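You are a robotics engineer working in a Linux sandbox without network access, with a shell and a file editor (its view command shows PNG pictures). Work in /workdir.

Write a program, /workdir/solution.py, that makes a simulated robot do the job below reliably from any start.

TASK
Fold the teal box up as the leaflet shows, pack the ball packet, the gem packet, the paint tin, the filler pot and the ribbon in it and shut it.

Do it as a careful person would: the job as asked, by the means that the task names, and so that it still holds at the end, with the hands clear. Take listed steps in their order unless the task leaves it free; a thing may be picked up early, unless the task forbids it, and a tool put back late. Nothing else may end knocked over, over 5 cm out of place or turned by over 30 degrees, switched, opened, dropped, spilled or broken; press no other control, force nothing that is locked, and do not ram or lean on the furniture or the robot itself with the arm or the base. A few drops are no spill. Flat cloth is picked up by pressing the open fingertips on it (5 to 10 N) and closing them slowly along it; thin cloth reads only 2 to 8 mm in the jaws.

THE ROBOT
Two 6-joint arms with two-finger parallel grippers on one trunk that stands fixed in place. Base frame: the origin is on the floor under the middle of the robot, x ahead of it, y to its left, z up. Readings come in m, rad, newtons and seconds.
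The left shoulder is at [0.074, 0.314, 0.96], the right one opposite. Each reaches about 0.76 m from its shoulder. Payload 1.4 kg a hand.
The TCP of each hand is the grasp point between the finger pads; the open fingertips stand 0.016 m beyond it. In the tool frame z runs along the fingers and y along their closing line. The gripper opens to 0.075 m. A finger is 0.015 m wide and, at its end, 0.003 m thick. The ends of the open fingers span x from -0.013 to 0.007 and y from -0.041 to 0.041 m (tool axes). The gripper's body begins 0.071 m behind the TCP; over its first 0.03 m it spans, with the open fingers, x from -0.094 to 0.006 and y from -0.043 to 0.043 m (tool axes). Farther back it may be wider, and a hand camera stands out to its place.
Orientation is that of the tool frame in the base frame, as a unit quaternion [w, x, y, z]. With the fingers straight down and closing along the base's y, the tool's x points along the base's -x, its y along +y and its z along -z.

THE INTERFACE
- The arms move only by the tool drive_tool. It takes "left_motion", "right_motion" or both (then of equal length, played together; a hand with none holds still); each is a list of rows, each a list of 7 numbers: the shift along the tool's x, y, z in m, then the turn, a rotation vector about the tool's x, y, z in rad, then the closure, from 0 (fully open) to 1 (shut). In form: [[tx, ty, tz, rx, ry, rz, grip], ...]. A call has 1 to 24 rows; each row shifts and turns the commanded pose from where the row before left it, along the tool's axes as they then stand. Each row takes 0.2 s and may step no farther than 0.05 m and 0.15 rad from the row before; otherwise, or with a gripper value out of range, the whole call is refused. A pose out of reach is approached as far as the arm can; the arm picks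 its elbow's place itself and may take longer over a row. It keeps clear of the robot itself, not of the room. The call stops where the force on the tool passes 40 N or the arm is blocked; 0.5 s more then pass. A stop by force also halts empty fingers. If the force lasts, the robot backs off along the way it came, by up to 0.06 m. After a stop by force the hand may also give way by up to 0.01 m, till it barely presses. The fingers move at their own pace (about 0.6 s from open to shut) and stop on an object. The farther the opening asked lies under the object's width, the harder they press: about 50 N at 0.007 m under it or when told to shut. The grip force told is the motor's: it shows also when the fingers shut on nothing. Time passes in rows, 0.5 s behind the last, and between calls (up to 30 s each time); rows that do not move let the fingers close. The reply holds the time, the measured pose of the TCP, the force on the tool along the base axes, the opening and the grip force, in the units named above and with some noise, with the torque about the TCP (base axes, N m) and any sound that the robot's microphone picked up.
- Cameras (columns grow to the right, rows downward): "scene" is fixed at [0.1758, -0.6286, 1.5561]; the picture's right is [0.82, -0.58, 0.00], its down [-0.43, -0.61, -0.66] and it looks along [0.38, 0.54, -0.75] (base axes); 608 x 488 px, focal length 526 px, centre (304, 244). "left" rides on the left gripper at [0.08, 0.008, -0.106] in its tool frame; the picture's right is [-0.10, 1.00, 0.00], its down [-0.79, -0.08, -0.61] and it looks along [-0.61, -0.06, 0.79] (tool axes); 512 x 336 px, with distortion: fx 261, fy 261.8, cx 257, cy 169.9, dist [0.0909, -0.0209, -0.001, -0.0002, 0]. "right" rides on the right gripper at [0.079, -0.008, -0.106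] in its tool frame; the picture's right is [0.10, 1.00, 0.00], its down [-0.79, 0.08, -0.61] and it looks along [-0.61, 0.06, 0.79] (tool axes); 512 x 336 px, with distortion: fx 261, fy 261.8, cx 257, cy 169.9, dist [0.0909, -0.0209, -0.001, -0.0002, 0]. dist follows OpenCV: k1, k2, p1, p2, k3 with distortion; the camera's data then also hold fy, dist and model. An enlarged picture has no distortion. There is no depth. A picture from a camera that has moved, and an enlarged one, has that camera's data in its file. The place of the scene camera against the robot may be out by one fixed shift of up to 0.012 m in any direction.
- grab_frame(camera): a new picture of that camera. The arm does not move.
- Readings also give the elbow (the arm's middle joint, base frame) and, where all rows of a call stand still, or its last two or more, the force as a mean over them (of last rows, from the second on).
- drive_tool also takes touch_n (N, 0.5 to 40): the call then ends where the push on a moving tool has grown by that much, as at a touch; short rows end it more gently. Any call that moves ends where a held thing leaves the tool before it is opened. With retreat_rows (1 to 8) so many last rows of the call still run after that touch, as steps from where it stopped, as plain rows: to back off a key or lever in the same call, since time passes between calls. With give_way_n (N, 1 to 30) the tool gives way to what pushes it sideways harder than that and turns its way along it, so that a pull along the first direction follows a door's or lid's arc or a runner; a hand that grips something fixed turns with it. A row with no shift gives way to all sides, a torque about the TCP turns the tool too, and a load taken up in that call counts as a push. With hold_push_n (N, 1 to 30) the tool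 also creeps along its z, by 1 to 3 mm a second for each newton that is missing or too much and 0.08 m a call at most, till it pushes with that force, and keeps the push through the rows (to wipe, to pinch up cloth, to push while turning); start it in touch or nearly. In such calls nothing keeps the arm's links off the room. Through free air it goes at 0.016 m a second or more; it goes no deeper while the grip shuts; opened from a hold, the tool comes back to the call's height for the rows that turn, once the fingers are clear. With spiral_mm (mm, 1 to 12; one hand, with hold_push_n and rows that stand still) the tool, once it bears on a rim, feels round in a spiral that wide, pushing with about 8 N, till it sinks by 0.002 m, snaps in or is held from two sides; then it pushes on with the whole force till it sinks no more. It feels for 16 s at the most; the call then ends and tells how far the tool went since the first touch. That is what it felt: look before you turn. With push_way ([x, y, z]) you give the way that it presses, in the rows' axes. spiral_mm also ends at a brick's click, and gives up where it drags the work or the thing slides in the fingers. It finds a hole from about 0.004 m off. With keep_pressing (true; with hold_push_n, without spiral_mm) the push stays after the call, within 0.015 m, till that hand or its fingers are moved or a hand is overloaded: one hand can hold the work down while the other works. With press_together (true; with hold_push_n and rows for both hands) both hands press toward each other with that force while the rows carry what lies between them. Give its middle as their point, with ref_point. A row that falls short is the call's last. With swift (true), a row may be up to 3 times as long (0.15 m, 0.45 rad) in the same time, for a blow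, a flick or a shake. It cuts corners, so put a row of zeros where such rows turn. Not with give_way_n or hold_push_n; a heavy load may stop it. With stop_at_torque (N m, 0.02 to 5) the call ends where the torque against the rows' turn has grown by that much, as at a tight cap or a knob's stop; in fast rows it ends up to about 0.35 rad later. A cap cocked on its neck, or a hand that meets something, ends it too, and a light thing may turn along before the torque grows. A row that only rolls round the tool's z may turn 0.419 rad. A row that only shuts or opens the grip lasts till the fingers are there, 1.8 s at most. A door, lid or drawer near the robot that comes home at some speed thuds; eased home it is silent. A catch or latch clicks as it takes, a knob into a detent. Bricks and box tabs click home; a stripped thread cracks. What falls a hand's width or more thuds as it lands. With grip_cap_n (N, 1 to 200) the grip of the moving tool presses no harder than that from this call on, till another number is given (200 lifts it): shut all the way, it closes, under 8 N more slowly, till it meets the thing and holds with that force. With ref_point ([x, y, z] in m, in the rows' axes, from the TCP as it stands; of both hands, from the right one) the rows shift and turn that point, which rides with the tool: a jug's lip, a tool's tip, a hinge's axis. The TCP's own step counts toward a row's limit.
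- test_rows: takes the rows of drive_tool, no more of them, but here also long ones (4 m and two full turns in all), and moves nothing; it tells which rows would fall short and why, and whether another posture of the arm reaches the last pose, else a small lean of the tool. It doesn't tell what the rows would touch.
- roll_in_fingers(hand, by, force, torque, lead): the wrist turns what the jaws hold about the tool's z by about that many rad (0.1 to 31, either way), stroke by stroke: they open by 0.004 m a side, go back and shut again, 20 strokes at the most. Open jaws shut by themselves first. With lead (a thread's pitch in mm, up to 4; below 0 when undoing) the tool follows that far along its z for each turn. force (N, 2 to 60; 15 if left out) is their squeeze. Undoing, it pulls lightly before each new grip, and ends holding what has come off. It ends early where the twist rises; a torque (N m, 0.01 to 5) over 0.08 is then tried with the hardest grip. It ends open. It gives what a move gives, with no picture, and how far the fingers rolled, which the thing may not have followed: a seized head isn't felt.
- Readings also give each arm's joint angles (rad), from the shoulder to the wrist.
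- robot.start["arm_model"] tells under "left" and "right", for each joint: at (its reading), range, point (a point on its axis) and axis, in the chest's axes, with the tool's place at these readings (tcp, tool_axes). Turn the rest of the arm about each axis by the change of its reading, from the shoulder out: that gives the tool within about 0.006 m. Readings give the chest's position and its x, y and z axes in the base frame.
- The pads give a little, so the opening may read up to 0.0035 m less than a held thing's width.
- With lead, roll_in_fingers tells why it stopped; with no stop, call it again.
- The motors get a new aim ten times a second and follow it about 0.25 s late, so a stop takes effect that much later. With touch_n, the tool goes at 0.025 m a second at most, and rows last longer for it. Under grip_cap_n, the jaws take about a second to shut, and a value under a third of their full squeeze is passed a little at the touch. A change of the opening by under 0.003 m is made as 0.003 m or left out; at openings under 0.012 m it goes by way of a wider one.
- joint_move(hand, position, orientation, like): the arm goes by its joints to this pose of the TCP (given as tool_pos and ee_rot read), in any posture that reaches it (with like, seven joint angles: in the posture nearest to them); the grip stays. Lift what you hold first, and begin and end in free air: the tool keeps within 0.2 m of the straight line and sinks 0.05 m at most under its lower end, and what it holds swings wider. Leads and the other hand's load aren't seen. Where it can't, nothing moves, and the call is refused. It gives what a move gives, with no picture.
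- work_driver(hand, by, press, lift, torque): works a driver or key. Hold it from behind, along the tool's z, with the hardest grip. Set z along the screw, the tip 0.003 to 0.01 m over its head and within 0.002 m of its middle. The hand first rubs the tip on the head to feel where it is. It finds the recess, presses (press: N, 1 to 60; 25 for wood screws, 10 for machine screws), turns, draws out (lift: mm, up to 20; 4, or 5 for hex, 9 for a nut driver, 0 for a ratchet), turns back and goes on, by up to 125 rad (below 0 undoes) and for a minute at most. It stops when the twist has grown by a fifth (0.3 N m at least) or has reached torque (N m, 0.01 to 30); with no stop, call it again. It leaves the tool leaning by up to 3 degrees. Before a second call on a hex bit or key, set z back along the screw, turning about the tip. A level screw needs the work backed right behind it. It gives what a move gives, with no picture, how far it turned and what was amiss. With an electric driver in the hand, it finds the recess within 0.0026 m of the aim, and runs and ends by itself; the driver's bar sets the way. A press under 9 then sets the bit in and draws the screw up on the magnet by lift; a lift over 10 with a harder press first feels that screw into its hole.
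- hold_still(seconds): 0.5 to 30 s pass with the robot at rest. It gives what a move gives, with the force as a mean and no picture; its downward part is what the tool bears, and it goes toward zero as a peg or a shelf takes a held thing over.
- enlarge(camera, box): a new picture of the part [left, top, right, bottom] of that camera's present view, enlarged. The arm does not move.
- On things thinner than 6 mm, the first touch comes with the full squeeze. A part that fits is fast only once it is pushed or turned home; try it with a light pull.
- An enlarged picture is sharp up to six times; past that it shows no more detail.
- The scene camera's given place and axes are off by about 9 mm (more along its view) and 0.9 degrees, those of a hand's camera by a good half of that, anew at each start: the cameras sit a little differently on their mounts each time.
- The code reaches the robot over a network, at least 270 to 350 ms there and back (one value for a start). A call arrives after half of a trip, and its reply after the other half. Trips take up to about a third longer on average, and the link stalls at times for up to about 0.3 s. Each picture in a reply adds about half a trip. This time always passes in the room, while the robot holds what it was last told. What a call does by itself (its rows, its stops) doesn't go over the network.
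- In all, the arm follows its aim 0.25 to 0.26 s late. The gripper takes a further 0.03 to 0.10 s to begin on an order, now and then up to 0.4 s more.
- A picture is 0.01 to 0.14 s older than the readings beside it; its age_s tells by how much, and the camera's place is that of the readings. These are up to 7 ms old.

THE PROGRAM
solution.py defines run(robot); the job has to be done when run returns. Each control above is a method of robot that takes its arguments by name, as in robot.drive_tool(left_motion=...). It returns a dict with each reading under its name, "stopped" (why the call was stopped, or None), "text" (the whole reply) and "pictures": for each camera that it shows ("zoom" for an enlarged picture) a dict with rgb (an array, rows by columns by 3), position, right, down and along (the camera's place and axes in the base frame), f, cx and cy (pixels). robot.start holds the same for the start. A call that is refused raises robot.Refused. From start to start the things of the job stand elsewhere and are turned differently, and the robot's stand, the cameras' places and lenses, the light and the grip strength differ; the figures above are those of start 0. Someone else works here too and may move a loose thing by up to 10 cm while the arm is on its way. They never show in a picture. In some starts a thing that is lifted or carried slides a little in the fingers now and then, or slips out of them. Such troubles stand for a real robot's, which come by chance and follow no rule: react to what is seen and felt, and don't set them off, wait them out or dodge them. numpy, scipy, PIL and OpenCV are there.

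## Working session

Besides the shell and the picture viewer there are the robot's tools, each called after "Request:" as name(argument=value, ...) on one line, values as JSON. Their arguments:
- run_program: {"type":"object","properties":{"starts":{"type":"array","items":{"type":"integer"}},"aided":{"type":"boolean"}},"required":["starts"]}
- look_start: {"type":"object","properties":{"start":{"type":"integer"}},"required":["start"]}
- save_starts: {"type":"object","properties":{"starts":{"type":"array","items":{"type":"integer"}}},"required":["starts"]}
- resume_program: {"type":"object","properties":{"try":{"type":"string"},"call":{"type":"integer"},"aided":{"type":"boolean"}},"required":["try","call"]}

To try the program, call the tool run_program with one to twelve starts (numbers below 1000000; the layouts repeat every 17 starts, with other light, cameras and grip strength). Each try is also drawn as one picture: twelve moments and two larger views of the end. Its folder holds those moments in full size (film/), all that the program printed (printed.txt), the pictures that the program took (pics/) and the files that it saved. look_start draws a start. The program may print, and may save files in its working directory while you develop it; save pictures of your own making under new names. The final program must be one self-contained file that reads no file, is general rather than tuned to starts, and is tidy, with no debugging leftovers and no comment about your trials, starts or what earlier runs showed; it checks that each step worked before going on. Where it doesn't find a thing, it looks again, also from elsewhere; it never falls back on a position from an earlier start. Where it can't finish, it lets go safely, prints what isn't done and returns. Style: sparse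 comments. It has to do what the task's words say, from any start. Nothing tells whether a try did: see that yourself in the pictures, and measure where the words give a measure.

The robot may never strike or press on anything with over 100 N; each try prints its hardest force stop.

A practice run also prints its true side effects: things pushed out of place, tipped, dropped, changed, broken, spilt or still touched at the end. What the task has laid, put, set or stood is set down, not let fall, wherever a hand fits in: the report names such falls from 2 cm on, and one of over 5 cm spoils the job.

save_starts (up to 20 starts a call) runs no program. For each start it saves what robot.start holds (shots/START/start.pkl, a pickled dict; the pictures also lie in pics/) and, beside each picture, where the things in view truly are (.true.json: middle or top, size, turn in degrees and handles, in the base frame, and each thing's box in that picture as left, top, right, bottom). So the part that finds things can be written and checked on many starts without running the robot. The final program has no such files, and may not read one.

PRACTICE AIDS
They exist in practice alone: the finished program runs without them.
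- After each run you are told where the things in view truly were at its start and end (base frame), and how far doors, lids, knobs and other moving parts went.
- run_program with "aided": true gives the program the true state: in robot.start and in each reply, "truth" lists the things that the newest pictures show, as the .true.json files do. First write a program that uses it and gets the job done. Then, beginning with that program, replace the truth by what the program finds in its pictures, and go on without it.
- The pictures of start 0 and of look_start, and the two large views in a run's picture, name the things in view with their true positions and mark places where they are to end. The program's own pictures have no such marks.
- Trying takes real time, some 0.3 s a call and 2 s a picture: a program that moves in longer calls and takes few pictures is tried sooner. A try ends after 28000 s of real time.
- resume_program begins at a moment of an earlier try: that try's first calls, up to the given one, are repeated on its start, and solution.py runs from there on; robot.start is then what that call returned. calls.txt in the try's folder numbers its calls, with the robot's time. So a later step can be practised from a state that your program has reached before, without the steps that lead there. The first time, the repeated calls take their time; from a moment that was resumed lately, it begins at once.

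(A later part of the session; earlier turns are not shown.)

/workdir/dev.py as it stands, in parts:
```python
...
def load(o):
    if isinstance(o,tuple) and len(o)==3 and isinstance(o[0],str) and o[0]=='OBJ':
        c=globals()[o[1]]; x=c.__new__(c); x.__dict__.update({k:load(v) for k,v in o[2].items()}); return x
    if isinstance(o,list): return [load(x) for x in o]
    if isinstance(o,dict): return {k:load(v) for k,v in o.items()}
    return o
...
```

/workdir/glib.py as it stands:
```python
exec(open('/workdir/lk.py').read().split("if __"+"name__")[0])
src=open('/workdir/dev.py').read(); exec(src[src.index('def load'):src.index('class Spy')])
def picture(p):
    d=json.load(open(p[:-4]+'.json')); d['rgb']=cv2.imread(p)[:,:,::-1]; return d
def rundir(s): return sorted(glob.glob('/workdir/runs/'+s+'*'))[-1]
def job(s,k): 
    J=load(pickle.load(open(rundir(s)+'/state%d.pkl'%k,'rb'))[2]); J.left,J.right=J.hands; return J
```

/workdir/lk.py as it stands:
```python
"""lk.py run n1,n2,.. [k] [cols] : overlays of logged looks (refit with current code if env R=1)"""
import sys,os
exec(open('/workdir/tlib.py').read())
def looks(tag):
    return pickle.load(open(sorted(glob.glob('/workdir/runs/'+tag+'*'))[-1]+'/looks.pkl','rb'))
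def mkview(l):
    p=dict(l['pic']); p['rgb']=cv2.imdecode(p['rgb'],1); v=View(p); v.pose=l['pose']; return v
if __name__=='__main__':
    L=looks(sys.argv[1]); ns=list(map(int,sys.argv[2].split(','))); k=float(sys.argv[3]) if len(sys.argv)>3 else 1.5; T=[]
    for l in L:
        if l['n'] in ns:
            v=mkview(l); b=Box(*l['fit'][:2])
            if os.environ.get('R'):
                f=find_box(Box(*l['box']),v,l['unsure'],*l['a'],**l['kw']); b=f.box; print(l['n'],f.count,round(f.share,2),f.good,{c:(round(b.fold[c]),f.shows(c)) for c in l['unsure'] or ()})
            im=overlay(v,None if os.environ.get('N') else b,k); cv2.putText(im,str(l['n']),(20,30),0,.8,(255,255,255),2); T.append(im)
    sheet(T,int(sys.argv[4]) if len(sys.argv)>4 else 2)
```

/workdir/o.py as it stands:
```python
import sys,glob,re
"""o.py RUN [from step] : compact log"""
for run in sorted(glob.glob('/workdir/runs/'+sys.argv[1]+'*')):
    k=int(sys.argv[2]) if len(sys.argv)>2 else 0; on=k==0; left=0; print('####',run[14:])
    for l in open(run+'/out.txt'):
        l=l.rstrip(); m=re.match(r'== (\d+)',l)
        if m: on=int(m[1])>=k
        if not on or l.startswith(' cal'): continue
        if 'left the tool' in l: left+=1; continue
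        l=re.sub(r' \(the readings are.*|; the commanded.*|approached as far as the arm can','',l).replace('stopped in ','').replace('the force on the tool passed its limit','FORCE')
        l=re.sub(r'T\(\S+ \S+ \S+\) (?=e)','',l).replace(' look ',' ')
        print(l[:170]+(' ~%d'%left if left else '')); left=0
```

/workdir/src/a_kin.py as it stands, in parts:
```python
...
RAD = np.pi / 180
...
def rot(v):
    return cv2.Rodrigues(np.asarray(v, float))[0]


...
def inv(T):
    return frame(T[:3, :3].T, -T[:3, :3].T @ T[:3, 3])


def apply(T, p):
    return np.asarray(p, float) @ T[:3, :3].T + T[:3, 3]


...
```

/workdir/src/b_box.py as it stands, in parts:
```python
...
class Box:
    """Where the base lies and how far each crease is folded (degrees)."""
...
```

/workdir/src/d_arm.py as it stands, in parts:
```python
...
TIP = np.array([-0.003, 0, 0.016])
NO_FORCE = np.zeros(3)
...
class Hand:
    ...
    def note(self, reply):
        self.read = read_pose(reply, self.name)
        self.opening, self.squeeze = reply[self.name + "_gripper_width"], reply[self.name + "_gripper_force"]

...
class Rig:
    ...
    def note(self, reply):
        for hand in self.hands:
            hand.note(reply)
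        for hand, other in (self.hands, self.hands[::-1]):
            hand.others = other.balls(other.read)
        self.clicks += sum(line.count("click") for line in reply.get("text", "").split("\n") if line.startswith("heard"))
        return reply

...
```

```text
truly, at the end (base frame, m): teal box middle [0.4, -0.041, 0.741], turned -175.0 degrees; ball packet middle [0.44, -0.008, 0.753], turned -174.0 degrees; teal box inside top [0.401, -0.042, 0.743], turned -175.0 degrees; gem packet middle [0.364, -0.032, 0.752], turned -166.0 degrees; paint tin middle [0.366, 0.009, 0.753], turned 27.0 degrees; filler pot middle [0.383, -0.07, 0.753], turned 3.0 degrees; ribbon middle [0.427, -0.058, 0.752], turned 0.0 degrees; teal box lid flap middle [0.414, -0.205, 0.935], turned to 71.1 degrees (shut 90.0, open 0.0); teal box right lid wing middle [0.335, -0.186, 0.854], turned to 91.2 degrees (shut 90.0, open 0.0); teal box lid middle [0.413, -0.198, 0.844], turned to 44.9 degrees (shut 90.0, open 0.0); teal box left lid wing middle [0.489, -0.173, 0.854], turned to 87.7 degrees (shut 90.0, open 0.0); supplies board middle [0.502, 0.227, 0.758], turned 98.0 degrees; teal box right back ear middle [0.355, -0.129, 0.769], turned to 87.5 degrees (shut 90.0, open 0.0); teal box back wall middle [0.409, -0.151, 0.754], turned to 27.7 degrees (shut 90.0, open 0.0)
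truly, parts that move: teal box front wall turns from 90 (shut) to 0 (open) degrees: -0 at the start, -3.9 to 90.6 on the way, 89.5 at the end; teal box wall top turns from 90 (shut) to 0 (open) degrees: -0 at the start, -0.1 to 99.3 on the way, 82 at the end; teal box right front ear turns from 90 (shut) to 0 (open) degrees: -0 at the start, -0.8 to 130.7 on the way, 89.6 at the end; teal box inner wall turns from 90 (shut) to 0 (open) degrees: -0 at the start, -0 to 108.2 on the way, 97.2 at the end; teal box right side turns from 90 (shut) to 0 (open) degrees: -0 at the start, -0 to 130 on the way, 89 at the end; teal box left front ear turns from 90 (shut) to 0 (open) degrees: -0 at the start, -3.7 to 130.4 on the way, 89.6 at the end; teal box left side turns from 90 (shut) to 0 (open) degrees: -0 at the start, -0 to 137.3 on the way, 88.8 at the end; teal box back wall turns from 90 (shut) to 0 (open) degrees: -0 at the start, -1.2 to 88 on the way, 27.7 at the end

start 30: the program ran to its end; ended at 1831 s after 865 calls; force stops 1, the hardest at 40 N; side effects: none; picture: runs/075_start30/film.png
truly, at the start (base frame, m): teal box middle [0.465, -0.131, 0.741], turned 157.0 degrees; ball packet middle [0.428, 0.271, 0.758], turned 76.0 degrees; teal box inside top [0.464, -0.132, 0.743], turned 157.0 degrees; gem packet middle [0.515, 0.29, 0.757], turned 76.0 degrees; paint tin middle [0.576, 0.192, 0.758], turned 76.0 degrees; filler pot middle [0.596, 0.269, 0.758], turned 76.0 degrees; ribbon middle [0.496, 0.212, 0.757], turned 76.0 degrees; teal box right side middle [0.365, -0.088, 0.741], turned to -0.0 degrees (shut 90.0, open 0.0); teal box right front ear middle [0.41, 0.015, 0.741], turned to -0.0 degrees (shut 90.0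, open 0.0); teal box right back ear middle [0.321, -0.192, 0.741], turned to 0.0 degrees (shut 90.0, open 0.0); teal box front wall middle [0.509, -0.027, 0.741], turned to -0.0 degrees (shut 90.0, open 0.0); teal box back wall middle [0.421, -0.235, 0.741], turned to -0.0 degrees (shut 90.0, open 0.0); teal box right lid wing middle [0.287, -0.299, 0.741], turned to 0.0 degrees (shut 90.0, open 0.0); teal box wall top middle [0.521, 0.001, 0.741], turned to -0.0 degrees (shut 90.0, open 0.0); teal box inner wall middle [0.532, 0.028, 0.741], turned to -0.0 degrees (shut 90.0, open 0.0); teal box lid middle [0.378, -0.334, 0.741], turned to 0.0 degrees (shut 90.0, open 0.0)
truly, at the end (base frame, m): teal box middle [0.398, -0.034, 0.741], turned -178.0 degrees; ball packet middle [0.431, -0.006, 0.753], turned 1.0 degrees; teal box inside top [0.398, -0.036, 0.743], turned -178.0 degrees; gem packet middle [0.356, -0.04, 0.752], turned 2.0 degrees; paint tin middle [0.363, 0.001, 0.753], turned -1.0 degrees; filler pot middle [0.376, -0.091, 0.753], turned -13.0 degrees; ribbon middle [0.424, -0.056, 0.752], turned -16.0 degrees; supplies board middle [0.494, 0.254, 0.758], turned 76.0 degrees; teal box right back ear middle [0.348, -0.119, 0.768], turned to 89.5 degrees (shut 90.0, open 0.0); teal box back wall middle [0.401, -0.121, 0.768], turned to 87.7 degrees (shut 90.0, open 0.0)
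truly, parts that move: teal box right side turns from 90 (shut) to 0 (open) degrees: -0 at the start, -0 to 122.4 on the way, 89.6 at the end; teal box right front ear turns from 90 (shut) to 0 (open) degrees: -0 at the start, -2 to 130.1 on the way, 89.6 at the end; teal box right back ear turns from 90 (shut) to 0 (open) degrees: 0 at the start, -1 to 148.2 on the way, 89.5 at the end; teal box front wall turns from 90 (shut) to 0 (open) degrees: -0 at the start, -5 to 90.5 on the way, 89.6 at the end; teal box back wall turns from 90 (shut) to 0 (open) degrees: -0 at the start, -1.5 to 88.2 on the way, 87.7 at the end; teal box right lid wing turns from 90 (shut) to 0 (open) degrees: 0 at the start, 0 to 155.8 on the way, 91.4 at the end; teal box wall top turns from 90 (shut) to 0 (open) degrees: -0 at the start, -0.1 to 96.6 on the way, 79.6 at the end; teal box inner wall turns from 90 (shut) to 0 (open) degrees: -0 at the start, -0 to 108.7 on the way, 99.5 at the end

start 32: the program ran to its end; ended at 593 s after 277 calls; force stops 0; side effects: none; picture: runs/075_start32/film.png
truly, at the start (base frame, m): teal box middle [0.363, -0.133, 0.741], turned -164.0 degrees; ball packet middle [0.441, 0.253, 0.758], turned 125.0 degrees; teal box inside top [0.364, -0.134, 0.743], turned -164.0 degrees; gem packet middle [0.483, 0.331, 0.757], turned 125.0 degrees; paint tin middle [0.597, 0.313, 0.758], turned 125.0 degrees; filler pot middle [0.551, 0.379, 0.758], turned 125.0 degrees; ribbon middle [0.529, 0.266, 0.757], turned 125.0 degrees; teal box right front ear middle [0.228, -0.054, 0.741], turned to -0.0 degrees (shut 90.0, open 0.0); teal box front wall middle [0.332, -0.024, 0.741], turned to -0.0 degrees (shut 90.0, open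 0.0); teal box wall top middle [0.324, 0.005, 0.741], turned to -0.0 degrees (shut 90.0, open 0.0); teal box inner wall middle [0.316, 0.033, 0.741], turned to -0.0 degrees (shut 90.0, open 0.0); supplies board middle [0.496, 0.292, 0.758], turned 125.0 degrees; teal box right side middle [0.259, -0.163, 0.741], turned to -0.0 degrees (shut 90.0, open 0.0); teal box left front ear middle [0.436, 0.005, 0.741], turned to -0.0 degrees (shut 90.0, open 0.0); teal box left side middle [0.467, -0.103, 0.741], turned to -0.0 degrees (shut 90.0, open 0.0); teal box right back ear middle [0.291, -0.271, 0.741], turned to 0.0 degrees (shut 90.0, open 0.0)
truly, at the end (base frame, m): teal box middle [0.258, -0.167, 0.742], turned -160.0 degrees; ball packet middle [0.441, 0.253, 0.758], turned 125.0 degrees; gem packet middle [0.483, 0.331, 0.757], turned 125.0 degrees; paint tin middle [0.597, 0.313, 0.758], turned 125.0 degrees; filler pot middle [0.551, 0.379, 0.758], turned 125.0 degrees; ribbon middle [0.529, 0.266, 0.757], turned 125.0 degrees; teal box lid flap middle [0.368, -0.472, 0.742], turned to 0.0 degrees (shut 90.0, open 0.0); teal box right lid wing middle [0.243, -0.411, 0.742], turned to 0.8 degrees (shut 90.0, open 0.0); teal box lid middle [0.333, -0.375, 0.741], turned to 0.1 degrees (shut 90.0, open 0.0); teal box left lid wing middle [0.426, -0.345, 0.742], turned to 0.1 degrees (shut 90.0, open 0.0); teal box right back ear middle [0.195, -0.309, 0.742], turned to 1.3 degrees (shut 90.0, open 0.0); teal box back wall middle [0.297, -0.273, 0.742], turned to -0.1 degrees (shut 90.0, open 0.0); teal box left back ear middle [0.382, -0.242, 0.766], turned to -0.0 degrees (shut 90.0, open 0.0); supplies board middle [0.496, 0.292, 0.758], turned 125.0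 degrees; teal box right side middle [0.157, -0.203, 0.742], turned to 0.1 degrees (shut 90.0, open 0.0); teal box left side middle [0.344, -0.136, 0.766], turned to 69.0 degrees (shut 90.0, open 0.0)
truly, parts that move: teal box right front ear turns from 90 (shut) to 0 (open) degrees: -0 at the start, -0.1 to -0 on the way, -0.1 at the end; teal box front wall turns from 90 (shut) to 0 (open) degrees: -0 at the start, -0 to 0.2 on the way, 0.1 at the end; teal box wall top turns from 90 (shut) to 0 (open) degrees: -0 at the start, -0 to 0.1 on the way, 0 at the end; teal box inner wall turns from 90 (shut) to 0 (open) degrees: -0 at the start, -0 to 0.1 on the way, 0 at the end; teal box right side turns from 90 (shut) to 0 (open) degrees: -0 at the start, -0 to 0.1 on the way, 0.1 at the end; teal box left front ear turns from 90 (shut) to 0 (open) degrees: -0 at the start, -0 to -0 on the way, -0 at the end; teal box left side turns from 90 (shut) to 0 (open) degrees: -0 at the start, -0 to 118.1 on the way, 69 at the end; teal box right back ear turns from 90 (shut) to 0 (open) degrees: 0 at the start, 0 to 1.3 on the way, 1.3 at the end

start 34: the program ran to its end; ended at 3000 s after 1272 calls; force stops 0; side effects: kit box on the floor; kit paint on the floor; kit filler on the floor; kit gems on the floor; kit balls on the floor; kit ribbon is still touched; picture: runs/075_start34/film.png
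truly, at the start (base frame, m): teal box middle [0.507, -0.121, 0.741], turned 179.0 degrees; ball packet middle [0.526, 0.318, 0.758], turned 34.0 degrees; teal box inside top [0.507, -0.123, 0.743], turned 179.0 degrees; gem packet middle [0.605, 0.275, 0.757], turned 34.0 degrees; paint tin middle [0.586, 0.161, 0.758], turned 34.0 degrees; filler pot middle [0.652, 0.206, 0.758], turned 34.0 degrees; ribbon middle [0.539, 0.23, 0.757], turned 34.0 degrees; teal box right side middle [0.399, -0.119, 0.741], turned to -0.0 degrees (shut 90.0, open 0.0); teal box right front ear middle [0.401, -0.007, 0.741], turned to -0.0 degrees (shut 90.0, open 0.0); teal box right back ear middle [0.397, -0.232, 0.741], turned to 0.0 degrees (shut 90.0, open 0.0); teal box front wall middle [0.509, -0.008, 0.741], turned to -0.0 degrees (shut 90.0, open 0.0); teal box wall top middle [0.509, 0.022, 0.741], turned to -0.0 degrees (shut 90.0, open 0.0); teal box inner wall middle [0.51, 0.051, 0.741], turned to -0.0 degrees (shut 90.0, open 0.0); teal box back wall middle [0.505, -0.234, 0.741], turned to -0.0 degrees (shut 90.0, open 0.0); supplies board middle [0.565, 0.262, 0.758], turned 34.0 degrees; teal box right lid wing middle [0.406, -0.344, 0.741], turned to 0.0 degrees (shut 90.0, open 0.0)
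truly, at the end (base frame, m): teal box middle [0.386, 0.216, 0.013], turned -93.0 degrees; teal box inside top [0.387, 0.216, 0.014], turned -93.0 degrees; gem packet middle [0.225, 0.245, 0.009], turned -3.0 degrees; paint tin middle [0.196, 0.204, 0.01], turned 82.0 degrees; ribbon middle [0.365, 0.025, 0.859], turned -54.0 degrees; supplies board middle [0.565, 0.262, 0.758], turned 34.0 degrees
truly, parts that move: teal box right side turns from 90 (shut) to 0 (open) degrees: -0 at the start, -0 to 136.5 on the way, 88.7 at the end; teal box right front ear turns from 90 (shut) to 0 (open) degrees: -0 at the start, -4 to 130.8 on the way, 89.6 at the end; teal box right back ear turns from 90 (shut) to 0 (open) degrees: 0 at the start, -3.9 to 148.7 on the way, 20.6 at the end; teal box front wall turns from 90 (shut) to 0 (open) degrees: -0 at the start, -3 to 90.5 on the way, 89.5 at the end; teal box wall top turns from 90 (shut) to 0 (open) degrees: -0 at the start, -0.1 to 97.6 on the way, 80.8 at the end; teal box inner wall turns from 90 (shut) to 0 (open) degrees: -0 at the start, -0 to 100.6 on the way, 98.3 at the end; teal box back wall turns from 90 (shut) to 0 (open) degrees: -0 at the start, -15.1 to 88.5 on the way, -14.3 at the end; teal box right lid wing turns from 90 (shut) to 0 (open) degrees: 0 at the start, 0 to 156.3 on the way, 73.8 at the end

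start 43: the program ran to its end; ended at 1639 s after 781 calls; force stops 0; side effects: none; picture: runs/075_start43/film.png
truly, at the start (base frame, m): teal box middle [0.48, -0.189, 0.741], turned 168.0 degrees; ball packet middle [0.686, 0.229, 0.758], turned -77.0 degrees; teal box inside top [0.48, -0.191, 0.743], turned 168.0 degrees; gem packet middle [0.617, 0.171, 0.757], turned -77.0 degrees; paint tin middle [0.518, 0.23, 0.758], turned -77.0 degrees; filler pot middle [0.537, 0.152, 0.758], turned -77.0 degrees; ribbon middle [0.599, 0.249, 0.757], turned -77.0 degrees; teal box right side middle [0.374, -0.167, 0.741], turned to -0.0 degrees (shut 90.0, open 0.0); teal box right front ear middle [0.397, -0.057, 0.741], turned to -0.0 degrees (shut 90.0, open 0.0); teal box right back ear middle [0.351, -0.278, 0.741], turned to 0.0 degrees (shut 90.0, open 0.0); teal box front wall middle [0.503, -0.078, 0.741], turned to -0.0 degrees (shut 90.0, open 0.0); teal box wall top middle [0.509, -0.049, 0.741], turned to -0.0 degrees (shut 90.0, open 0.0); teal box inner wall middle [0.515, -0.02, 0.741], turned to -0.0 degrees (shut 90.0, open 0.0); teal box back wall middle [0.457, -0.3, 0.741], turned to -0.0 degrees (shut 90.0, open 0.0); supplies board middle [0.62, 0.213, 0.758], turned -77.0 degrees; teal box right lid wing middle [0.339, -0.39, 0.741], turned to 0.0 degrees (shut 90.0, open 0.0)
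truly, at the end (base frame, m): teal box middle [0.381, -0.035, 0.741], turned 179.0 degrees; ball packet middle [0.408, -0.015, 0.753], turned 166.0 degrees; teal box inside top [0.381, -0.036, 0.743], turned 179.0 degrees; gem packet middle [0.351, -0.035, 0.752], turned 1.0 degrees; paint tin middle [0.34, 0.012, 0.753], turned -155.0 degrees; filler pot middle [0.351, -0.089, 0.753], turned -154.0 degrees; ribbon middle [0.41, -0.072, 0.752], turned -151.0 degrees; teal box right back ear middle [0.326, -0.117, 0.768], turned to 89.7 degrees (shut 90.0, open 0.0); teal box back wall middle [0.379, -0.122, 0.768], turned to 88.2 degrees (shut 90.0, open 0.0); teal box left back ear middle [0.431, -0.119, 0.768], turned to 90.3 degrees (shut 90.0, open 0.0)
truly, parts that move: teal box right side turns from 90 (shut) to 0 (open) degrees: -0 at the start, -0 to 137.7 on the way, 89.5 at the end; teal box right front ear turns from 90 (shut) to 0 (open) degrees: -0 at the start, -6.4 to 131.3 on the way, 89.6 at the end; teal box right back ear turns from 90 (shut) to 0 (open) degrees: 0 at the start, -6.4 to 147.8 on the way, 89.7 at the end; teal box front wall turns from 90 (shut) to 0 (open) degrees: -0 at the start, -2.8 to 90.5 on the way, 89.5 at the end; teal box wall top turns from 90 (shut) to 0 (open) degrees: -0 at the start, -0.1 to 97.3 on the way, 80.4 at the end; teal box inner wall turns from 90 (shut) to 0 (open) degrees: -0 at the start, -0 to 106.2 on the way, 98.7 at the end; teal box back wall turns from 90 (shut) to 0 (open) degrees: -0 at the start, -1.1 to 88.5 on the way, 88.2 at the end; teal box right lid wing turns from 90 (shut) to 0 (open) degrees: 0 at the start, 0 to 156.6 on the way, 91.5 at the end

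start 48: the program ran to its end; ended at 1629 s after 798 calls; force stops 1, the hardest at 40 N; side effects: none; picture: runs/075_start48/film.png
truly, at the start (base frame, m): teal box middle [0.4, -0.221, 0.741], turned 176.0 degrees; ball packet middle [0.499, 0.128, 0.758], turned -136.0 degrees; teal box inside top [0.4, -0.223, 0.743], turned 176.0 degrees; gem packet middle [0.415, 0.158, 0.757], turned -136.0 degrees; paint tin middle [0.415, 0.273, 0.758], turned -136.0 degrees; filler pot middle [0.358, 0.218, 0.758], turned -136.0 degrees; ribbon middle [0.473, 0.213, 0.757], turned -136.0 degrees; teal box right front ear middle [0.299, -0.102, 0.741], turned to -0.0 degrees (shut 90.0, open 0.0); teal box front wall middle [0.407, -0.108, 0.741], turned to -0.0 degrees (shut 90.0, open 0.0); teal box wall top middle [0.409, -0.078, 0.741], turned to -0.0 degrees (shut 90.0, open 0.0); teal box right side middle [0.292, -0.214, 0.741], turned to -0.0 degrees (shut 90.0, open 0.0); teal box inner wall middle [0.411, -0.049, 0.741], turned to -0.0 degrees (shut 90.0, open 0.0); supplies board middle [0.452, 0.177, 0.758], turned -136.0 degrees; teal box left front ear middle [0.515, -0.115, 0.741], turned to -0.0 degrees (shut 90.0, open 0.0); teal box right back ear middle [0.285, -0.327, 0.741], turned to 0.0 degrees (shut 90.0, open 0.0); teal box left side middle [0.508, -0.228, 0.741], turned to -0.0 degrees (shut 90.0, open 0.0)
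truly, at the end (base frame, m): teal box middle [0.365, -0.109, 0.741], turned -180.0 degrees; ball packet middle [0.402, -0.08, 0.753], turned 179.0 degrees; teal box inside top [0.365, -0.111, 0.743], turned -180.0 degrees; gem packet middle [0.321, -0.11, 0.752], turned 179.0 degrees; paint tin middle [0.334, -0.069, 0.753], turned 135.0 degrees; filler pot middle [0.343, -0.163, 0.753], turned 151.0 degrees; ribbon middle [0.39, -0.132, 0.752], turned 135.0 degrees; teal box right back ear middle [0.313, -0.193, 0.768], turned to 89.5 degrees (shut 90.0, open 0.0); teal box back wall middle [0.365, -0.197, 0.768], turned to 87.5 degrees (shut 90.0, open 0.0); teal box left back ear middle [0.418, -0.192, 0.768], turned to 89.4 degrees (shut 90.0, open 0.0); teal box lid middle [0.365, -0.116, 0.796], turned to 91.2 degrees (shut 90.0, open 0.0); teal box right lid wing middle [0.287, -0.113, 0.776], turned to 88.5 degrees (shut 90.0, open 0.0); supplies board middle [0.452, 0.177, 0.758], turned -136.0 degrees; teal box right side middle [0.283, -0.11, 0.768], turned to 89.6 degrees (shut 90.0, open 0.0); teal box left lid wing middle [0.442, -0.112, 0.776], turned to 89.4 degrees (shut 90.0, open 0.0)
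truly, parts that move: teal box right front ear turns from 90 (shut) to 0 (open) degrees: -0 at the start, -1.1 to 130.4 on the way, 89.6 at the end; teal box front wall turns from 90 (shut) to 0 (open) degrees: -0 at the start, -3 to 90.5 on the way, 89.5 at the end; teal box wall top turns from 90 (shut) to 0 (open) degrees: -0 at the start, -0.1 to 97.2 on the way, 81.8 at the end; teal box right side turns from 90 (shut) to 0 (open) degrees: -0 at the start, -0 to 130.6 on the way, 89.6 at the end; teal box inner wall turns from 90 (shut) to 0 (open) degrees: -0 at the start, -0 to 101.6 on the way, 97.4 at the end; teal box left front ear turns from 90 (shut) to 0 (open) degrees: -0 at the start, -13.8 to 131.3 on the way, 89.6 at the end; teal box right back ear turns from 90 (shut) to 0 (open) degrees: 0 at the start, 0 to 148.9 on the way, 89.5 at the end; teal box left side turns from 90 (shut) to 0 (open) degrees: -0 at the start, -0 to 142.8 on the way, 89.2 at the end
```

```bash
cd /workdir
python3 o.py 075_start32 | cut -c1-150 | head -70
```

```text
#### 075_start32
== 0 finding the box #0 t=0
edge 0.18250000000000002 [0.4, -0.17, 0.0] [0.39, -0.03, 0.0]
== 1 the side walls #36 t=87
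 #55 r n128 0.91 e(-11 -1 -0.4 z2.3) far 1/2
 #72 r n129 0.91 e(-12 1 0.4 z1.8) far 3/4
 #90 r n101 0.88 e(-11 1 -0.2 z1.5) far 4/4
 #109 r n126 0.89 e(-11 2 -0.5 z0.9) far 4/6
 #126 r n91 0.85 e(-12 2 -0.3 z0.9) far 21/22
A pinch is broken off: the card isn't in the fingers
 #142 r n72 0.73 e(-11 0 -0.5 z0.6) far 34/34
 #164 r n83 0.84 e(-11 -0 -0.1 z0.1) near 3/0 far 69/69 ~1
 #182 r n86 0.87 e(-10 1 -0.0 z0.4) far 70/69
 #200 r n84 0.85 e(-12 2 0.4 z0.3) far 69/69
 #218 r n86 0.86 e(-10 1 -0.4 z0.4) far 70/69
 #235 r n89 0.86 e(-10 1 -0.3 z0.4) far 69/69
Trouble with the side walls: the far panel doesn't stay up
  ! #256 right hand out of reach, : row 11 (row 11: the arm would meet the robot's body; short by 0.008 m and 0.035 rad)
  ! #257 right hand out of reach, : row 1 (row 1: the arm would meet the robot's body; short by 0.017 m and 0.087 rad)
Trouble with the side walls: the arm would meet the robot's body
  ! #262 right hand out of reach, : row 11 (row 11: the arm would meet the robot's body; short by 0.008 m and 0.052 rad)
  ! #263 right hand out of reach, : row 1 (row 1: the arm would meet the robot's body; short by 0.019 m and 0.105 rad)
Trouble with the side walls: the arm would meet the robot's body
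  ! #268 right hand out of reach, : row 11 (row 11: the arm would meet the robot's body; short by 0.009 m and 0.052 rad)
Trouble with the side walls: the arm would meet the robot's body
  ! #273 right hand out of reach, : row 11 (row 11: the arm would meet the robot's body; short by 0.008 m and 0.052 rad)
  ! #274 right hand out of reach, : row 1 (row 1: the arm would meet the robot's body; short by 0.02 m and 0.122 rad)
Trouble with the side walls: the arm would meet the robot's body
GAVE UP
== end #277 t=592 T(0.258 -0.167 20)
```

```bash
cd /workdir && python3 o.py 075_start17 10 | cut -c1-140 | head -64;  python3 o.py 075_start27 10 | cut -c1-140 | head -50
```

```text
#### 075_start17
== 10 shutting the lid #774 t=1635
  #784 steady [-44.5  78.5  51.1] T(0.423 -0.024 3) top 81 inner 98 near 91 nbe 71 fbe 87
 #797 r n91 0.61 UNSHOWN e(-5 -11 -1.1 z-0.8) back 28/? lid 7/28 flap 58/55
 #799 r n324 0.76 e(-1 -8 -1.0 z-0.0) back 12/? lid 24/? flap 58/55 nbe 88/75
  #799 prop T(0.424 -0.027 4) top 81 inner 98 flap 55 nbe 75
  #806 lag -0.0003 T(0.424 -0.027 4) top 81 inner 98 nbe 76 fbe 87
  #809 tuck (66, 0, 66, 34) T(0.424 -0.027 4) top 81 inner 98 nbe 76 fbe 87
  #812 tuck (67, -4, 83, 28) T(0.424 -0.027 4) top 81 inner 98 nbe 76 fbe 87
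  #815 tuck (69, -7, 100, 25) T(0.424 -0.027 4) top 81 inner 98 nbe 76 fbe 87
  #818 tuck (71, -9, 114, 25) T(0.424 -0.027 4) top 81 inner 98 nbe 76 fbe 87
  #821 tuck (74, -10, 117, 24) T(0.424 -0.027 4) top 81 inner 98 nbe 76 fbe 87
  #824 tuck (78, -10, 117, 24) T(0.424 -0.027 4) top 81 inner 98 nbe 76 fbe 87
  #827 tuck (82, -10, 116, 20) T(0.424 -0.027 4) top 81 inner 98 nbe 76 fbe 87
  #827 lag -0.0051 T(0.424 -0.027 4) top 81 inner 98 nbe 76 fbe 87
  #831 lag 0.0013 T(0.424 -0.027 4) top 81 inner 98 nbe 76 fbe 87
  #833 lag -0.0003 T(0.424 -0.027 4) top 81 inner 98 nbe 76 fbe 87
  #835 lag 0.0001 T(0.424 -0.027 4) top 81 inner 98 nbe 76 fbe 87
  #836 lag 0.0001 T(0.424 -0.027 4) top 81 inner 98 nbe 76 fbe 87
 #845 r n246 0.78 e(1 -11 -1.1 z-0.9) back 10/? lid 31/34 flap 70/68 nbe 87/76
 #845 r n144 0.72 e(0 -7 -1.2 z-0.3) front 94/90 lid 88/34 flap 89/68 nbe 88/76 nw 89/92
Trouble with shutting the lid: the lid doesn't stay shut
  #857 steady [-42.3  77.9  51.2] T(0.424 -0.033 5) top 81 inner 98 nbe 76 fbe 87
  #857 prop T(0.424 -0.033 5) top 81 inner 98 nbe 76 fbe 87
  #864 lag 0.0 T(0.424 -0.033 5) top 81 inner 98 nbe 77 fbe 87
  #866 tuck (66, 0, 66, 34) T(0.424 -0.033 5) top 81 inner 98 nbe 77 fbe 87
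  #869 tuck (67, -4, 83, 28) T(0.424 -0.033 5) top 81 inner 98 nbe 77 fbe 87
  #872 tuck (69, -7, 100, 25) T(0.424 -0.033 5) top 81 inner 98 nbe 77 fbe 87
  #873 tuck (71, -9, 114, 25) T(0.424 -0.033 5) top 81 inner 98 nbe 77 fbe 87
  #876 tuck (74, -10, 117, 24) T(0.424 -0.033 5) top 81 inner 98 nbe 77 fbe 87
  #879 tuck (78, -10, 117, 24) T(0.424 -0.033 5) top 81 inner 98 nbe 77 fbe 87
  #882 tuck (82, -10, 116, 20) T(0.424 -0.033 5) top 81 inner 98 nbe 77 fbe 87
  #882 lag 0.0011 T(0.424 -0.033 5) top 81 inner 98 nbe 77 fbe 87
  #886 lag 0.0012 T(0.424 -0.033 5) top 81 inner 98 nbe 77 fbe 87
  #888 lag 0.0013 T(0.424 -0.033 5) top 81 inner 98 nbe 77 fbe 87
  #890 lag 0.0073 T(0.424 -0.033 5) top 81 inner 98 nbe 77 fbe 87
  #892 lag 0.0095 T(0.424 -0.033 5) top 82 inner 98 nbe 77 fbe 87
Trouble with shutting the lid: the lid doesn't go down
 #901 r n253 0.78 e(2 -11 -0.8 z-0.8) back 9/? lid 33/35 flap 70/68 nbe 87/77
 #901 r n140 0.70 e(2 -11 -1.0 z-0.2) lid 92/35 flap 89/68 nbe 87/77 nw 89/92
  #926 steady [-41.5  77.7  51.7] T(0.424 -0.030 2) top 82 inner 98 nbe 77 fbe 87
  #926 prop T(0.424 -0.030 2) top 82 inner 98 nbe 77 fbe 87
  #933 lag -0.0003 T(0.424 -0.030 2) top 82 inner 98 nbe 78 fbe 87
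  #936 tuck (66, 0, 66, 34) T(0.424 -0.030 2) top 82 inner 98 nbe 78 fbe 87
  #939 tuck (67, -4, 83, 28) T(0.424 -0.030 2) top 82 inner 98 nbe 78 fbe 87
  #942 tuck (69, -7, 100, 25) T(0.424 -0.030 2) top 82 inner 98 nbe 78 fbe 87
  #945 tuck (71, -9, 114, 25) T(0.424 -0.030 2) top 82 inner 98 nbe 78 fbe 87
  #948 tuck (74, -10, 117, 24) T(0.424 -0.030 2) top 82 inner 98 nbe 78 fbe 87
  #951 tuck (78, -10, 117, 24) T(0.424 -0.030 2) top 82 inner 98 nbe 78 fbe 87
  #954 tuck (82, -10, 116, 20) T(0.424 -0.030 2) top 82 inner 98 nbe 78 fbe 87
  #954 lag 0.0003 T(0.424 -0.030 2) top 82 inner 98 nbe 78 fbe 87
  #958 lag 0.0017 T(0.424 -0.030 2) top 82 inner 98 nbe 78 fbe 87
  #960 lag 0.0001 T(0.424 -0.030 2) top 82 inner 98 nbe 78 fbe 87
  #962 lag 0.0007 T(0.424 -0.030 2) top 82 inner 98 nbe 78 fbe 87
  #964 lag -0.0014 T(0.424 -0.030 2) top 82 inner 98 nbe 78 fbe 87
 #973 r n246 0.78 e(1 -11 -1.2 z-1.0) back 9/? lid 34/36 flap 70/68 nbe 87/78
 #973 r n143 0.70 e(1 -10 -1.4 z-0.2) lid 92/36 flap 89/68 nbe 87/78 nw 89/92
Trouble with shutting the lid: the lid doesn't stay shut
  #984 steady [-44.6  78.4  51.2] T(0.424 -0.035 3) top 82 inner 98 nbe 78 fbe 87
  #984 prop T(0.424 -0.035 3) top 82 inner 98 nbe 78 fbe 87
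  #990 lag -0.0001 T(0.424 -0.035 3) top 82 inner 98 nbe 80 fbe 87
  #992 tuck (66, 0, 66, 34) T(0.424 -0.035 3) top 82 inner 98 nbe 80 fbe 87
  #994 tuck (67, -4, 83, 28) T(0.424 -0.035 3) top 82 inner 98 nbe 80 fbe 87
  #997 tuck (69, -7, 100, 25) T(0.423 -0.035 3) top 82 inner 98 nbe 80 fbe 87
#### 075_start27
== 10 shutting the lid #742 t=1556
  #768 steady [-45.5  77.8  51.8] T(0.392 -0.043 0) top 80 inner 99 nbe 87 fbe 87
 #781 r n98 0.91 e(-8 -2 0.6 z-1.2) back 24/? lid -0/-1 flap 61/61
  #781 prop T(0.392 -0.044 0) top 80 inner 99 flap 61 nw 93
  #789 lag -0.0003 T(0.392 -0.044 0) top 80 inner 99 lid 61 flap 61 nw 93
  #792 tuck (66, 0, 66, 34) T(0.392 -0.044 0) top 80 inner 99 lid 62 flap 72 nw 93 fw 93
  #795 tuck (67, -4, 83, 28) T(0.392 -0.044 0) top 80 inner 99 lid 69 flap 81 nw 93 fw 93
  #798 tuck (69, -7, 100, 25) T(0.392 -0.044 0) top 80 inner 99 lid 71 flap 99 nw 92 fw 93
  #801 tuck (71, -9, 114, 25) T(0.392 -0.044 0) top 80 inner 99 lid 73 flap 105 nw 92 fw 92
  #804 tuck (74, -10, 117, 24) T(0.392 -0.044 0) top 80 inner 99 lid 75 flap 110 nw 92 fw 92
  #807 tuck (78, -10, 117, 24) T(0.392 -0.045 0) top 80 inner 99 lid 78 flap 114 nw 91 fw 92
  #810 tuck (82, -10, 116, 20) T(0.392 -0.045 0) top 80 inner 99 lid 79 flap 113 nw 91 fw 92
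  #810 lag 0.0037 T(0.392 -0.045 0) top 80 inner 99 lid 79 flap 113 nw 91 fw 92
  #814 tuck (66, 0, 66, 34) T(0.392 -0.045 0) top 80 inner 99 lid 67 flap 72 nw 91 fw 92
  #817 tuck (67, -4, 83, 28) T(0.392 -0.045 0) top 80 inner 99 lid 69 flap 78 nw 91 fw 92
  #820 tuck (69, -7, 100, 25) T(0.392 -0.045 0) top 80 inner 99 lid 71 flap 98 nw 91 fw 92
  #823 tuck (71, -9, 124, 25) T(0.392 -0.045 0) top 80 inner 99 lid 73 flap 114 nw 91 fw 92
  #826 tuck (74, -10, 127, 24) T(0.392 -0.045 0) top 80 inner 99 lid 75 flap 117 nw 91 fw 91
  #829 tuck (78, -10, 127, 24) T(0.392 -0.045 0) top 80 inner 99 lid 77 flap 115 nw 91 fw 91
  #832 tuck (82, -10, 126, 20) T(0.392 -0.045 0) top 80 inner 99 lid 79 flap 114 nw 91 fw 91
  #832 lag 0.0063 T(0.392 -0.045 0) top 80 inner 99 lid 79 flap 114 nw 91 fw 91
  #836 tuck (66, 0, 66, 34) T(0.392 -0.045 0) top 80 inner 99 lid 67 flap 72 nw 91 fw 91
  #839 tuck (67, -4, 83, 28) T(0.392 -0.045 0) top 80 inner 99 lid 69 flap 77 nw 91 fw 91
  #842 tuck (69, -7, 100, 25) T(0.392 -0.045 0) top 80 inner 99 lid 71 flap 99 nw 91 fw 91
  #845 tuck (71, -9, 134, 25) T(0.392 -0.045 0) top 80 inner 99 lid 72 flap 121 nw 91 fw 91
  #848 tuck (74, -10, 137, 24) T(0.392 -0.045 0) top 80 inner 99 lid 73 flap 120 nw 91 fw 91
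  #851 tuck (78, -10, 137, 24) T(0.391 -0.046 0) top 80 inner 99 lid 76 flap 116 nw 90 fw 91
  #854 tuck (82, -10, 136, 20) T(0.391 -0.046 0) top 80 inner 99 lid 78 flap 115 nw 90 fw 91
  #854 lag 0.0086 T(0.391 -0.046 0) top 80 inner 99 lid 78 flap 115 nw 90 fw 91
Trouble with shutting the lid: the flap doesn't go in
 #864 r n249 0.79 e(-2 -1 -0.1 z-0.1) back 47/47 lid 45/45 flap 76/71 fw 95/91
 #864 r n141 0.72 e(-1 -1 0.1 z0.5) back 88/47 lid 91/45 flap 89/71
 #877 r n49 0.79 BAD e(-3 4 0.6 z0.9) back 47/26
 #880 r n19 0.25 BAD e(-8 -11 0.4 z-0.4) back 46/26 flap 76/71 fw 95/91
  #894 steady [-44.7  77.5  51.6] T(0.394 -0.041 0) top 80 inner 99 nbe 87 fbe 88
 #897 r n44 0.70 BAD e(-2 -0 1.0 z0.4) flap 75/71 fw 95/91
 #901 r n39 0.65 BAD e(-3 -25 1.1 z1.1) flap 75/71 nw 86/93
Trouble with shutting the lid: the card isn't in the fingers
 #916 r n242 0.79 UNSHOWN e(-6 -0 0.7 z-0.0) back 42/28 lid 27/45 flap 76/71 nw 87/93 fw 95/91
 #918 r n213 0.84 UNSHOWN e(-4 -2 0.3 z-0.1) back 33/28 lid 37/45 flap 71/71 nw 86/93 fw 95/91
 #920 r n319 0.75 e(-3 -1 0.5 z0.6) back 28/28 lid 44/45 flap 73/71 nw 86/93 fw 96/91
  #932 steady [-44.4  77.6  51.1] T(0.394 -0.049 1) top 80 inner 99 nbe 87 fbe 88
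  #932 prop T(0.394 -0.049 1) top 80 inner 99 nbe 87 fbe 88
  #938 lag 0.0396 T(0.396 -0.047 2) top 80 inner 99 lid 62 flap 71 nfe 91 nw 92 ffe 91
Trouble with shutting the lid: the wings don't go in
 #947 r n302 0.83 e(-2 -1 0.6 z0.0) back 25/? lid 42/43 flap 72/71
 #947 r n176 0.74 e(-2 -1 0.6 z0.7) lid 91/43 flap 89/71 nw 89/92
  #972 steady [-43.4  77.9  51.6] T(0.393 -0.040 0) top 81 inner 98 nbe 87 fbe 88
  #972 prop T(0.393 -0.040 0) top 81 inner 98 nbe 87 fbe 88
```

```bash
cd /workdir && cat > /tmp/tk2.py <<'E'
exec(open('/workdir/glib.py').read())
run=sys.argv[1]; J=job(run,10); C=pickle.load(open(rundir(run)+'/calls.pkl','rb')); L=looks(run)
B=Box(*[l for l in L if l['n']<int(sys.argv[2]) and l['fit'][4]][-1]['fit'][:2]); h=J.right; h.force=NO_FORCE
for n,name,kw,r in C:
    if int(sys.argv[2])<=n<=int(sys.argv[3]) and 'right_tool_pos' in r and (n-int(sys.argv[2]))%int(sys.argv[4])==0:
        h.note(r); T=inv(B.pose)@h.pose; w=h.opening; s=np.sign(T[1,1]); t={x['name'][9:]:x for x in r['truth']}; b=t['']
        P=lambda k,f:(rot(-Z*(b['yaw']-180)*RAD)@(np.array(t[k][f])-b['centre']))[1:]*1e3 if k in t else ''
        print(n,'front',apply(T,TIP+Y*s*w/2)[1:]*1e3,'rear',apply(T,TIP-Y*s*w/2)[1:]*1e3,'w%.0f %.0fN'%(w*1e3,h.squeeze),np.array(r['right_ft_force']),[t[k]['now'] for k in('lid','lid flap') if k in t],'hinge',P('lid','pivot'),'fold',P('lid flap','pivot'),'tilt',b['tilt'])
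E
python3 /tmp/tk2.py 075_start27 789 810 3;python3 /tmp/tk2.py 075_start27 845 854 3; for r in 20 22 23 21 24 30 43 48; do python3 o.py 075_start$r 10 | grep -E "tuck \((78|82)|lag|Trouble" | head -8 | sed 's/T(.*top [0-9]* inner [0-9]*//;s/nw.*//;s/ *#[0-9]* //;s/tuck (.*)//' | tr '\n' '|' ; echo; done
```

```text
789 front [ 99.2 122.6] rear [ 24.5 115.9] w75 0N [-7.5 -6.2 -0.7] [60.8, 61.2] hinge [64. 43.] fold [-77.3 121. ] tilt 0
792 front [ 79.1 111.6] rear [ 13.  111.9] w66 1N [-8.  -6.4 -0.5] [61.7, 72.4] hinge [65. 42.] fold [-77.3 121. ] tilt 0
795 front [ 71.1 105.5] rear [ 16.1 109.1] w55 0N [1.4 2.3 0. ] [69.0, 81.4] hinge [69.9 42. ] fold [-76.3 114. ] tilt 0
798 front [63.  99.6] rear [ 15.1 105.8] w48 1N [1.4 2.1 2.2] [70.6, 99.4] hinge [68.9 42. ] fold [-78.3 110. ] tilt 0
801 front [62.  93.4] rear [ 16.8 100.1] w46 1N [-1.1  1.4  0.6] [72.7, 105.3] hinge [68.9 42. ] fold [-81.2 103. ] tilt 0
804 front [62.1 86.9] rear [17.2 94.4] w46 2N [3.3 4.8 2.7] [75.1, 110.1] hinge [67.9 42. ] fold [-85.2  96. ] tilt 0
807 front [62.9 75.5] rear [11.8 84.5] w52 2N [-2.3  0.9  1.1] [78.5, 113.8] hinge [67.9 42. ] fold [-89.2  85. ] tilt 0
810 front [63.7 73.5] rear [12.5 82.5] w52 2N [-0.3  2.7  3.2] [79.3, 113.4] hinge [67.9 42. ] fold [-89.2  83. ] tilt 0
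845 front [54.  97.8] rear [ 16.8 103.4] w38 2N [-4.6 -1.   3. ] [71.5, 121.0] hinge [69. 42.] fold [-79.3 107. ] tilt 0
848 front [55.9 93.1] rear [18.3 99.3] w38 4N [-4.4 -1.1  3.9] [73.2, 120.1] hinge [67.9 42. ] fold [-83.3 102. ] tilt 0
851 front [58.8 84.6] rear [17.1 91.2] w42 7N [-3.4  3.4  6.1] [76.2, 116.5] hinge [67.9 42. ] fold [-86.3  93. ] tilt 0
854 front [60.3 80.9] rear [18.3 87.7] w42 8N [-0.1  5.5  6.9] [77.7, 115.3] hinge [67.9 42. ] fold [-87.3  88. ] tilt 0
lag -0.0018  lid 60 flap 70 |  lid 78 flap 111 |  lid 80 flap 110 |lag -0.0009  lid 80 flap 110 |lag -0.0008  lid 82 flap 93 |lag -0.0011  lid 87 flap 91 |lag 0.0013  lid 91 flap 88 |lag -0.0009  lid 94 flap 86 |
lag -0.0006  lid 61 flap 60 |  lid 79 flap 95 |  lid 81 flap 94 |lag -0.0001  lid 81 flap 94 |lag -0.0014  lid 84 flap 92 |lag -0.0002  lid 88 flap 90 |lag 0.0061  lid 90 flap 90 |lag 0.0089  lid 90 flap 89 |
lag 0.0004  lid 63 flap 62 |  lid 80 flap 102 |  lid 84 flap 101 |lag -0.0009  lid 84 flap 101 |lag -0.0042  lid 88 flap 90 |lag -0.0013  lid 91 flap 89 |lag 0.0015  lid 94 flap 86 |lag 0.0046  lid 94 flap 86 |
lag -0.0045  lid 63 flap 61 |  lid 78 flap 106 |  lid 81 flap 106 |lag 0.0007  lid 81 flap 106 |lag -0.0019  lid 85 flap 92 |lag 0.0007  lid 88 flap 90 |lag 0.0023  lid 92 flap 88 |lag 0.0054  lid 92 flap 88 |
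Trouble with shutting the lid: the box has been moved|lag 0.0  lid 60 flap 61 |  lid 78 flap 106 |  lid 80 flap 107 |lag -0.0002  lid 80 flap 107 |lag -0.0017  lid 84 flap 92 |lag 0.0021  lid 88 flap 91 |lag 0.0025  lid 91 flap 89 |
lag 0.0  lid 62 flap 62 |  lid 80 flap 99 |  lid 82 flap 99 |lag 0.0011  lid 82 flap 99 |lag -0.0003  lid 85 flap 92 |lag -0.0003  lid 89 flap 90 |lag 0.0036  lid 92 flap 88 |lag 0.0022  lid 93 flap 87 |
lag -0.0008  lid 60 flap 62 |  lid 82 flap 93 |  lid 84 flap 92 fw 88|lag -0.0035  lid 84 flap 92 fw 88|lag 0.0006  lid 84 flap 92 |lag 0.0003  lid 88 flap 91 |lag -0.0001  lid 92 flap 87 |lag 0.0007  lid 93 flap 87 |
lag 0.0  lid 62 flap 61 |  lid 79 flap 105 |  lid 83 flap 104 |lag -0.002  lid 83 flap 104 |lag -0.0019  lid 85 flap 92 |lag 0.0008  lid 89 flap 90 |lag 0.0059  lid 90 flap 89 |lag 0.0087  lid 91 flap 89 |
```

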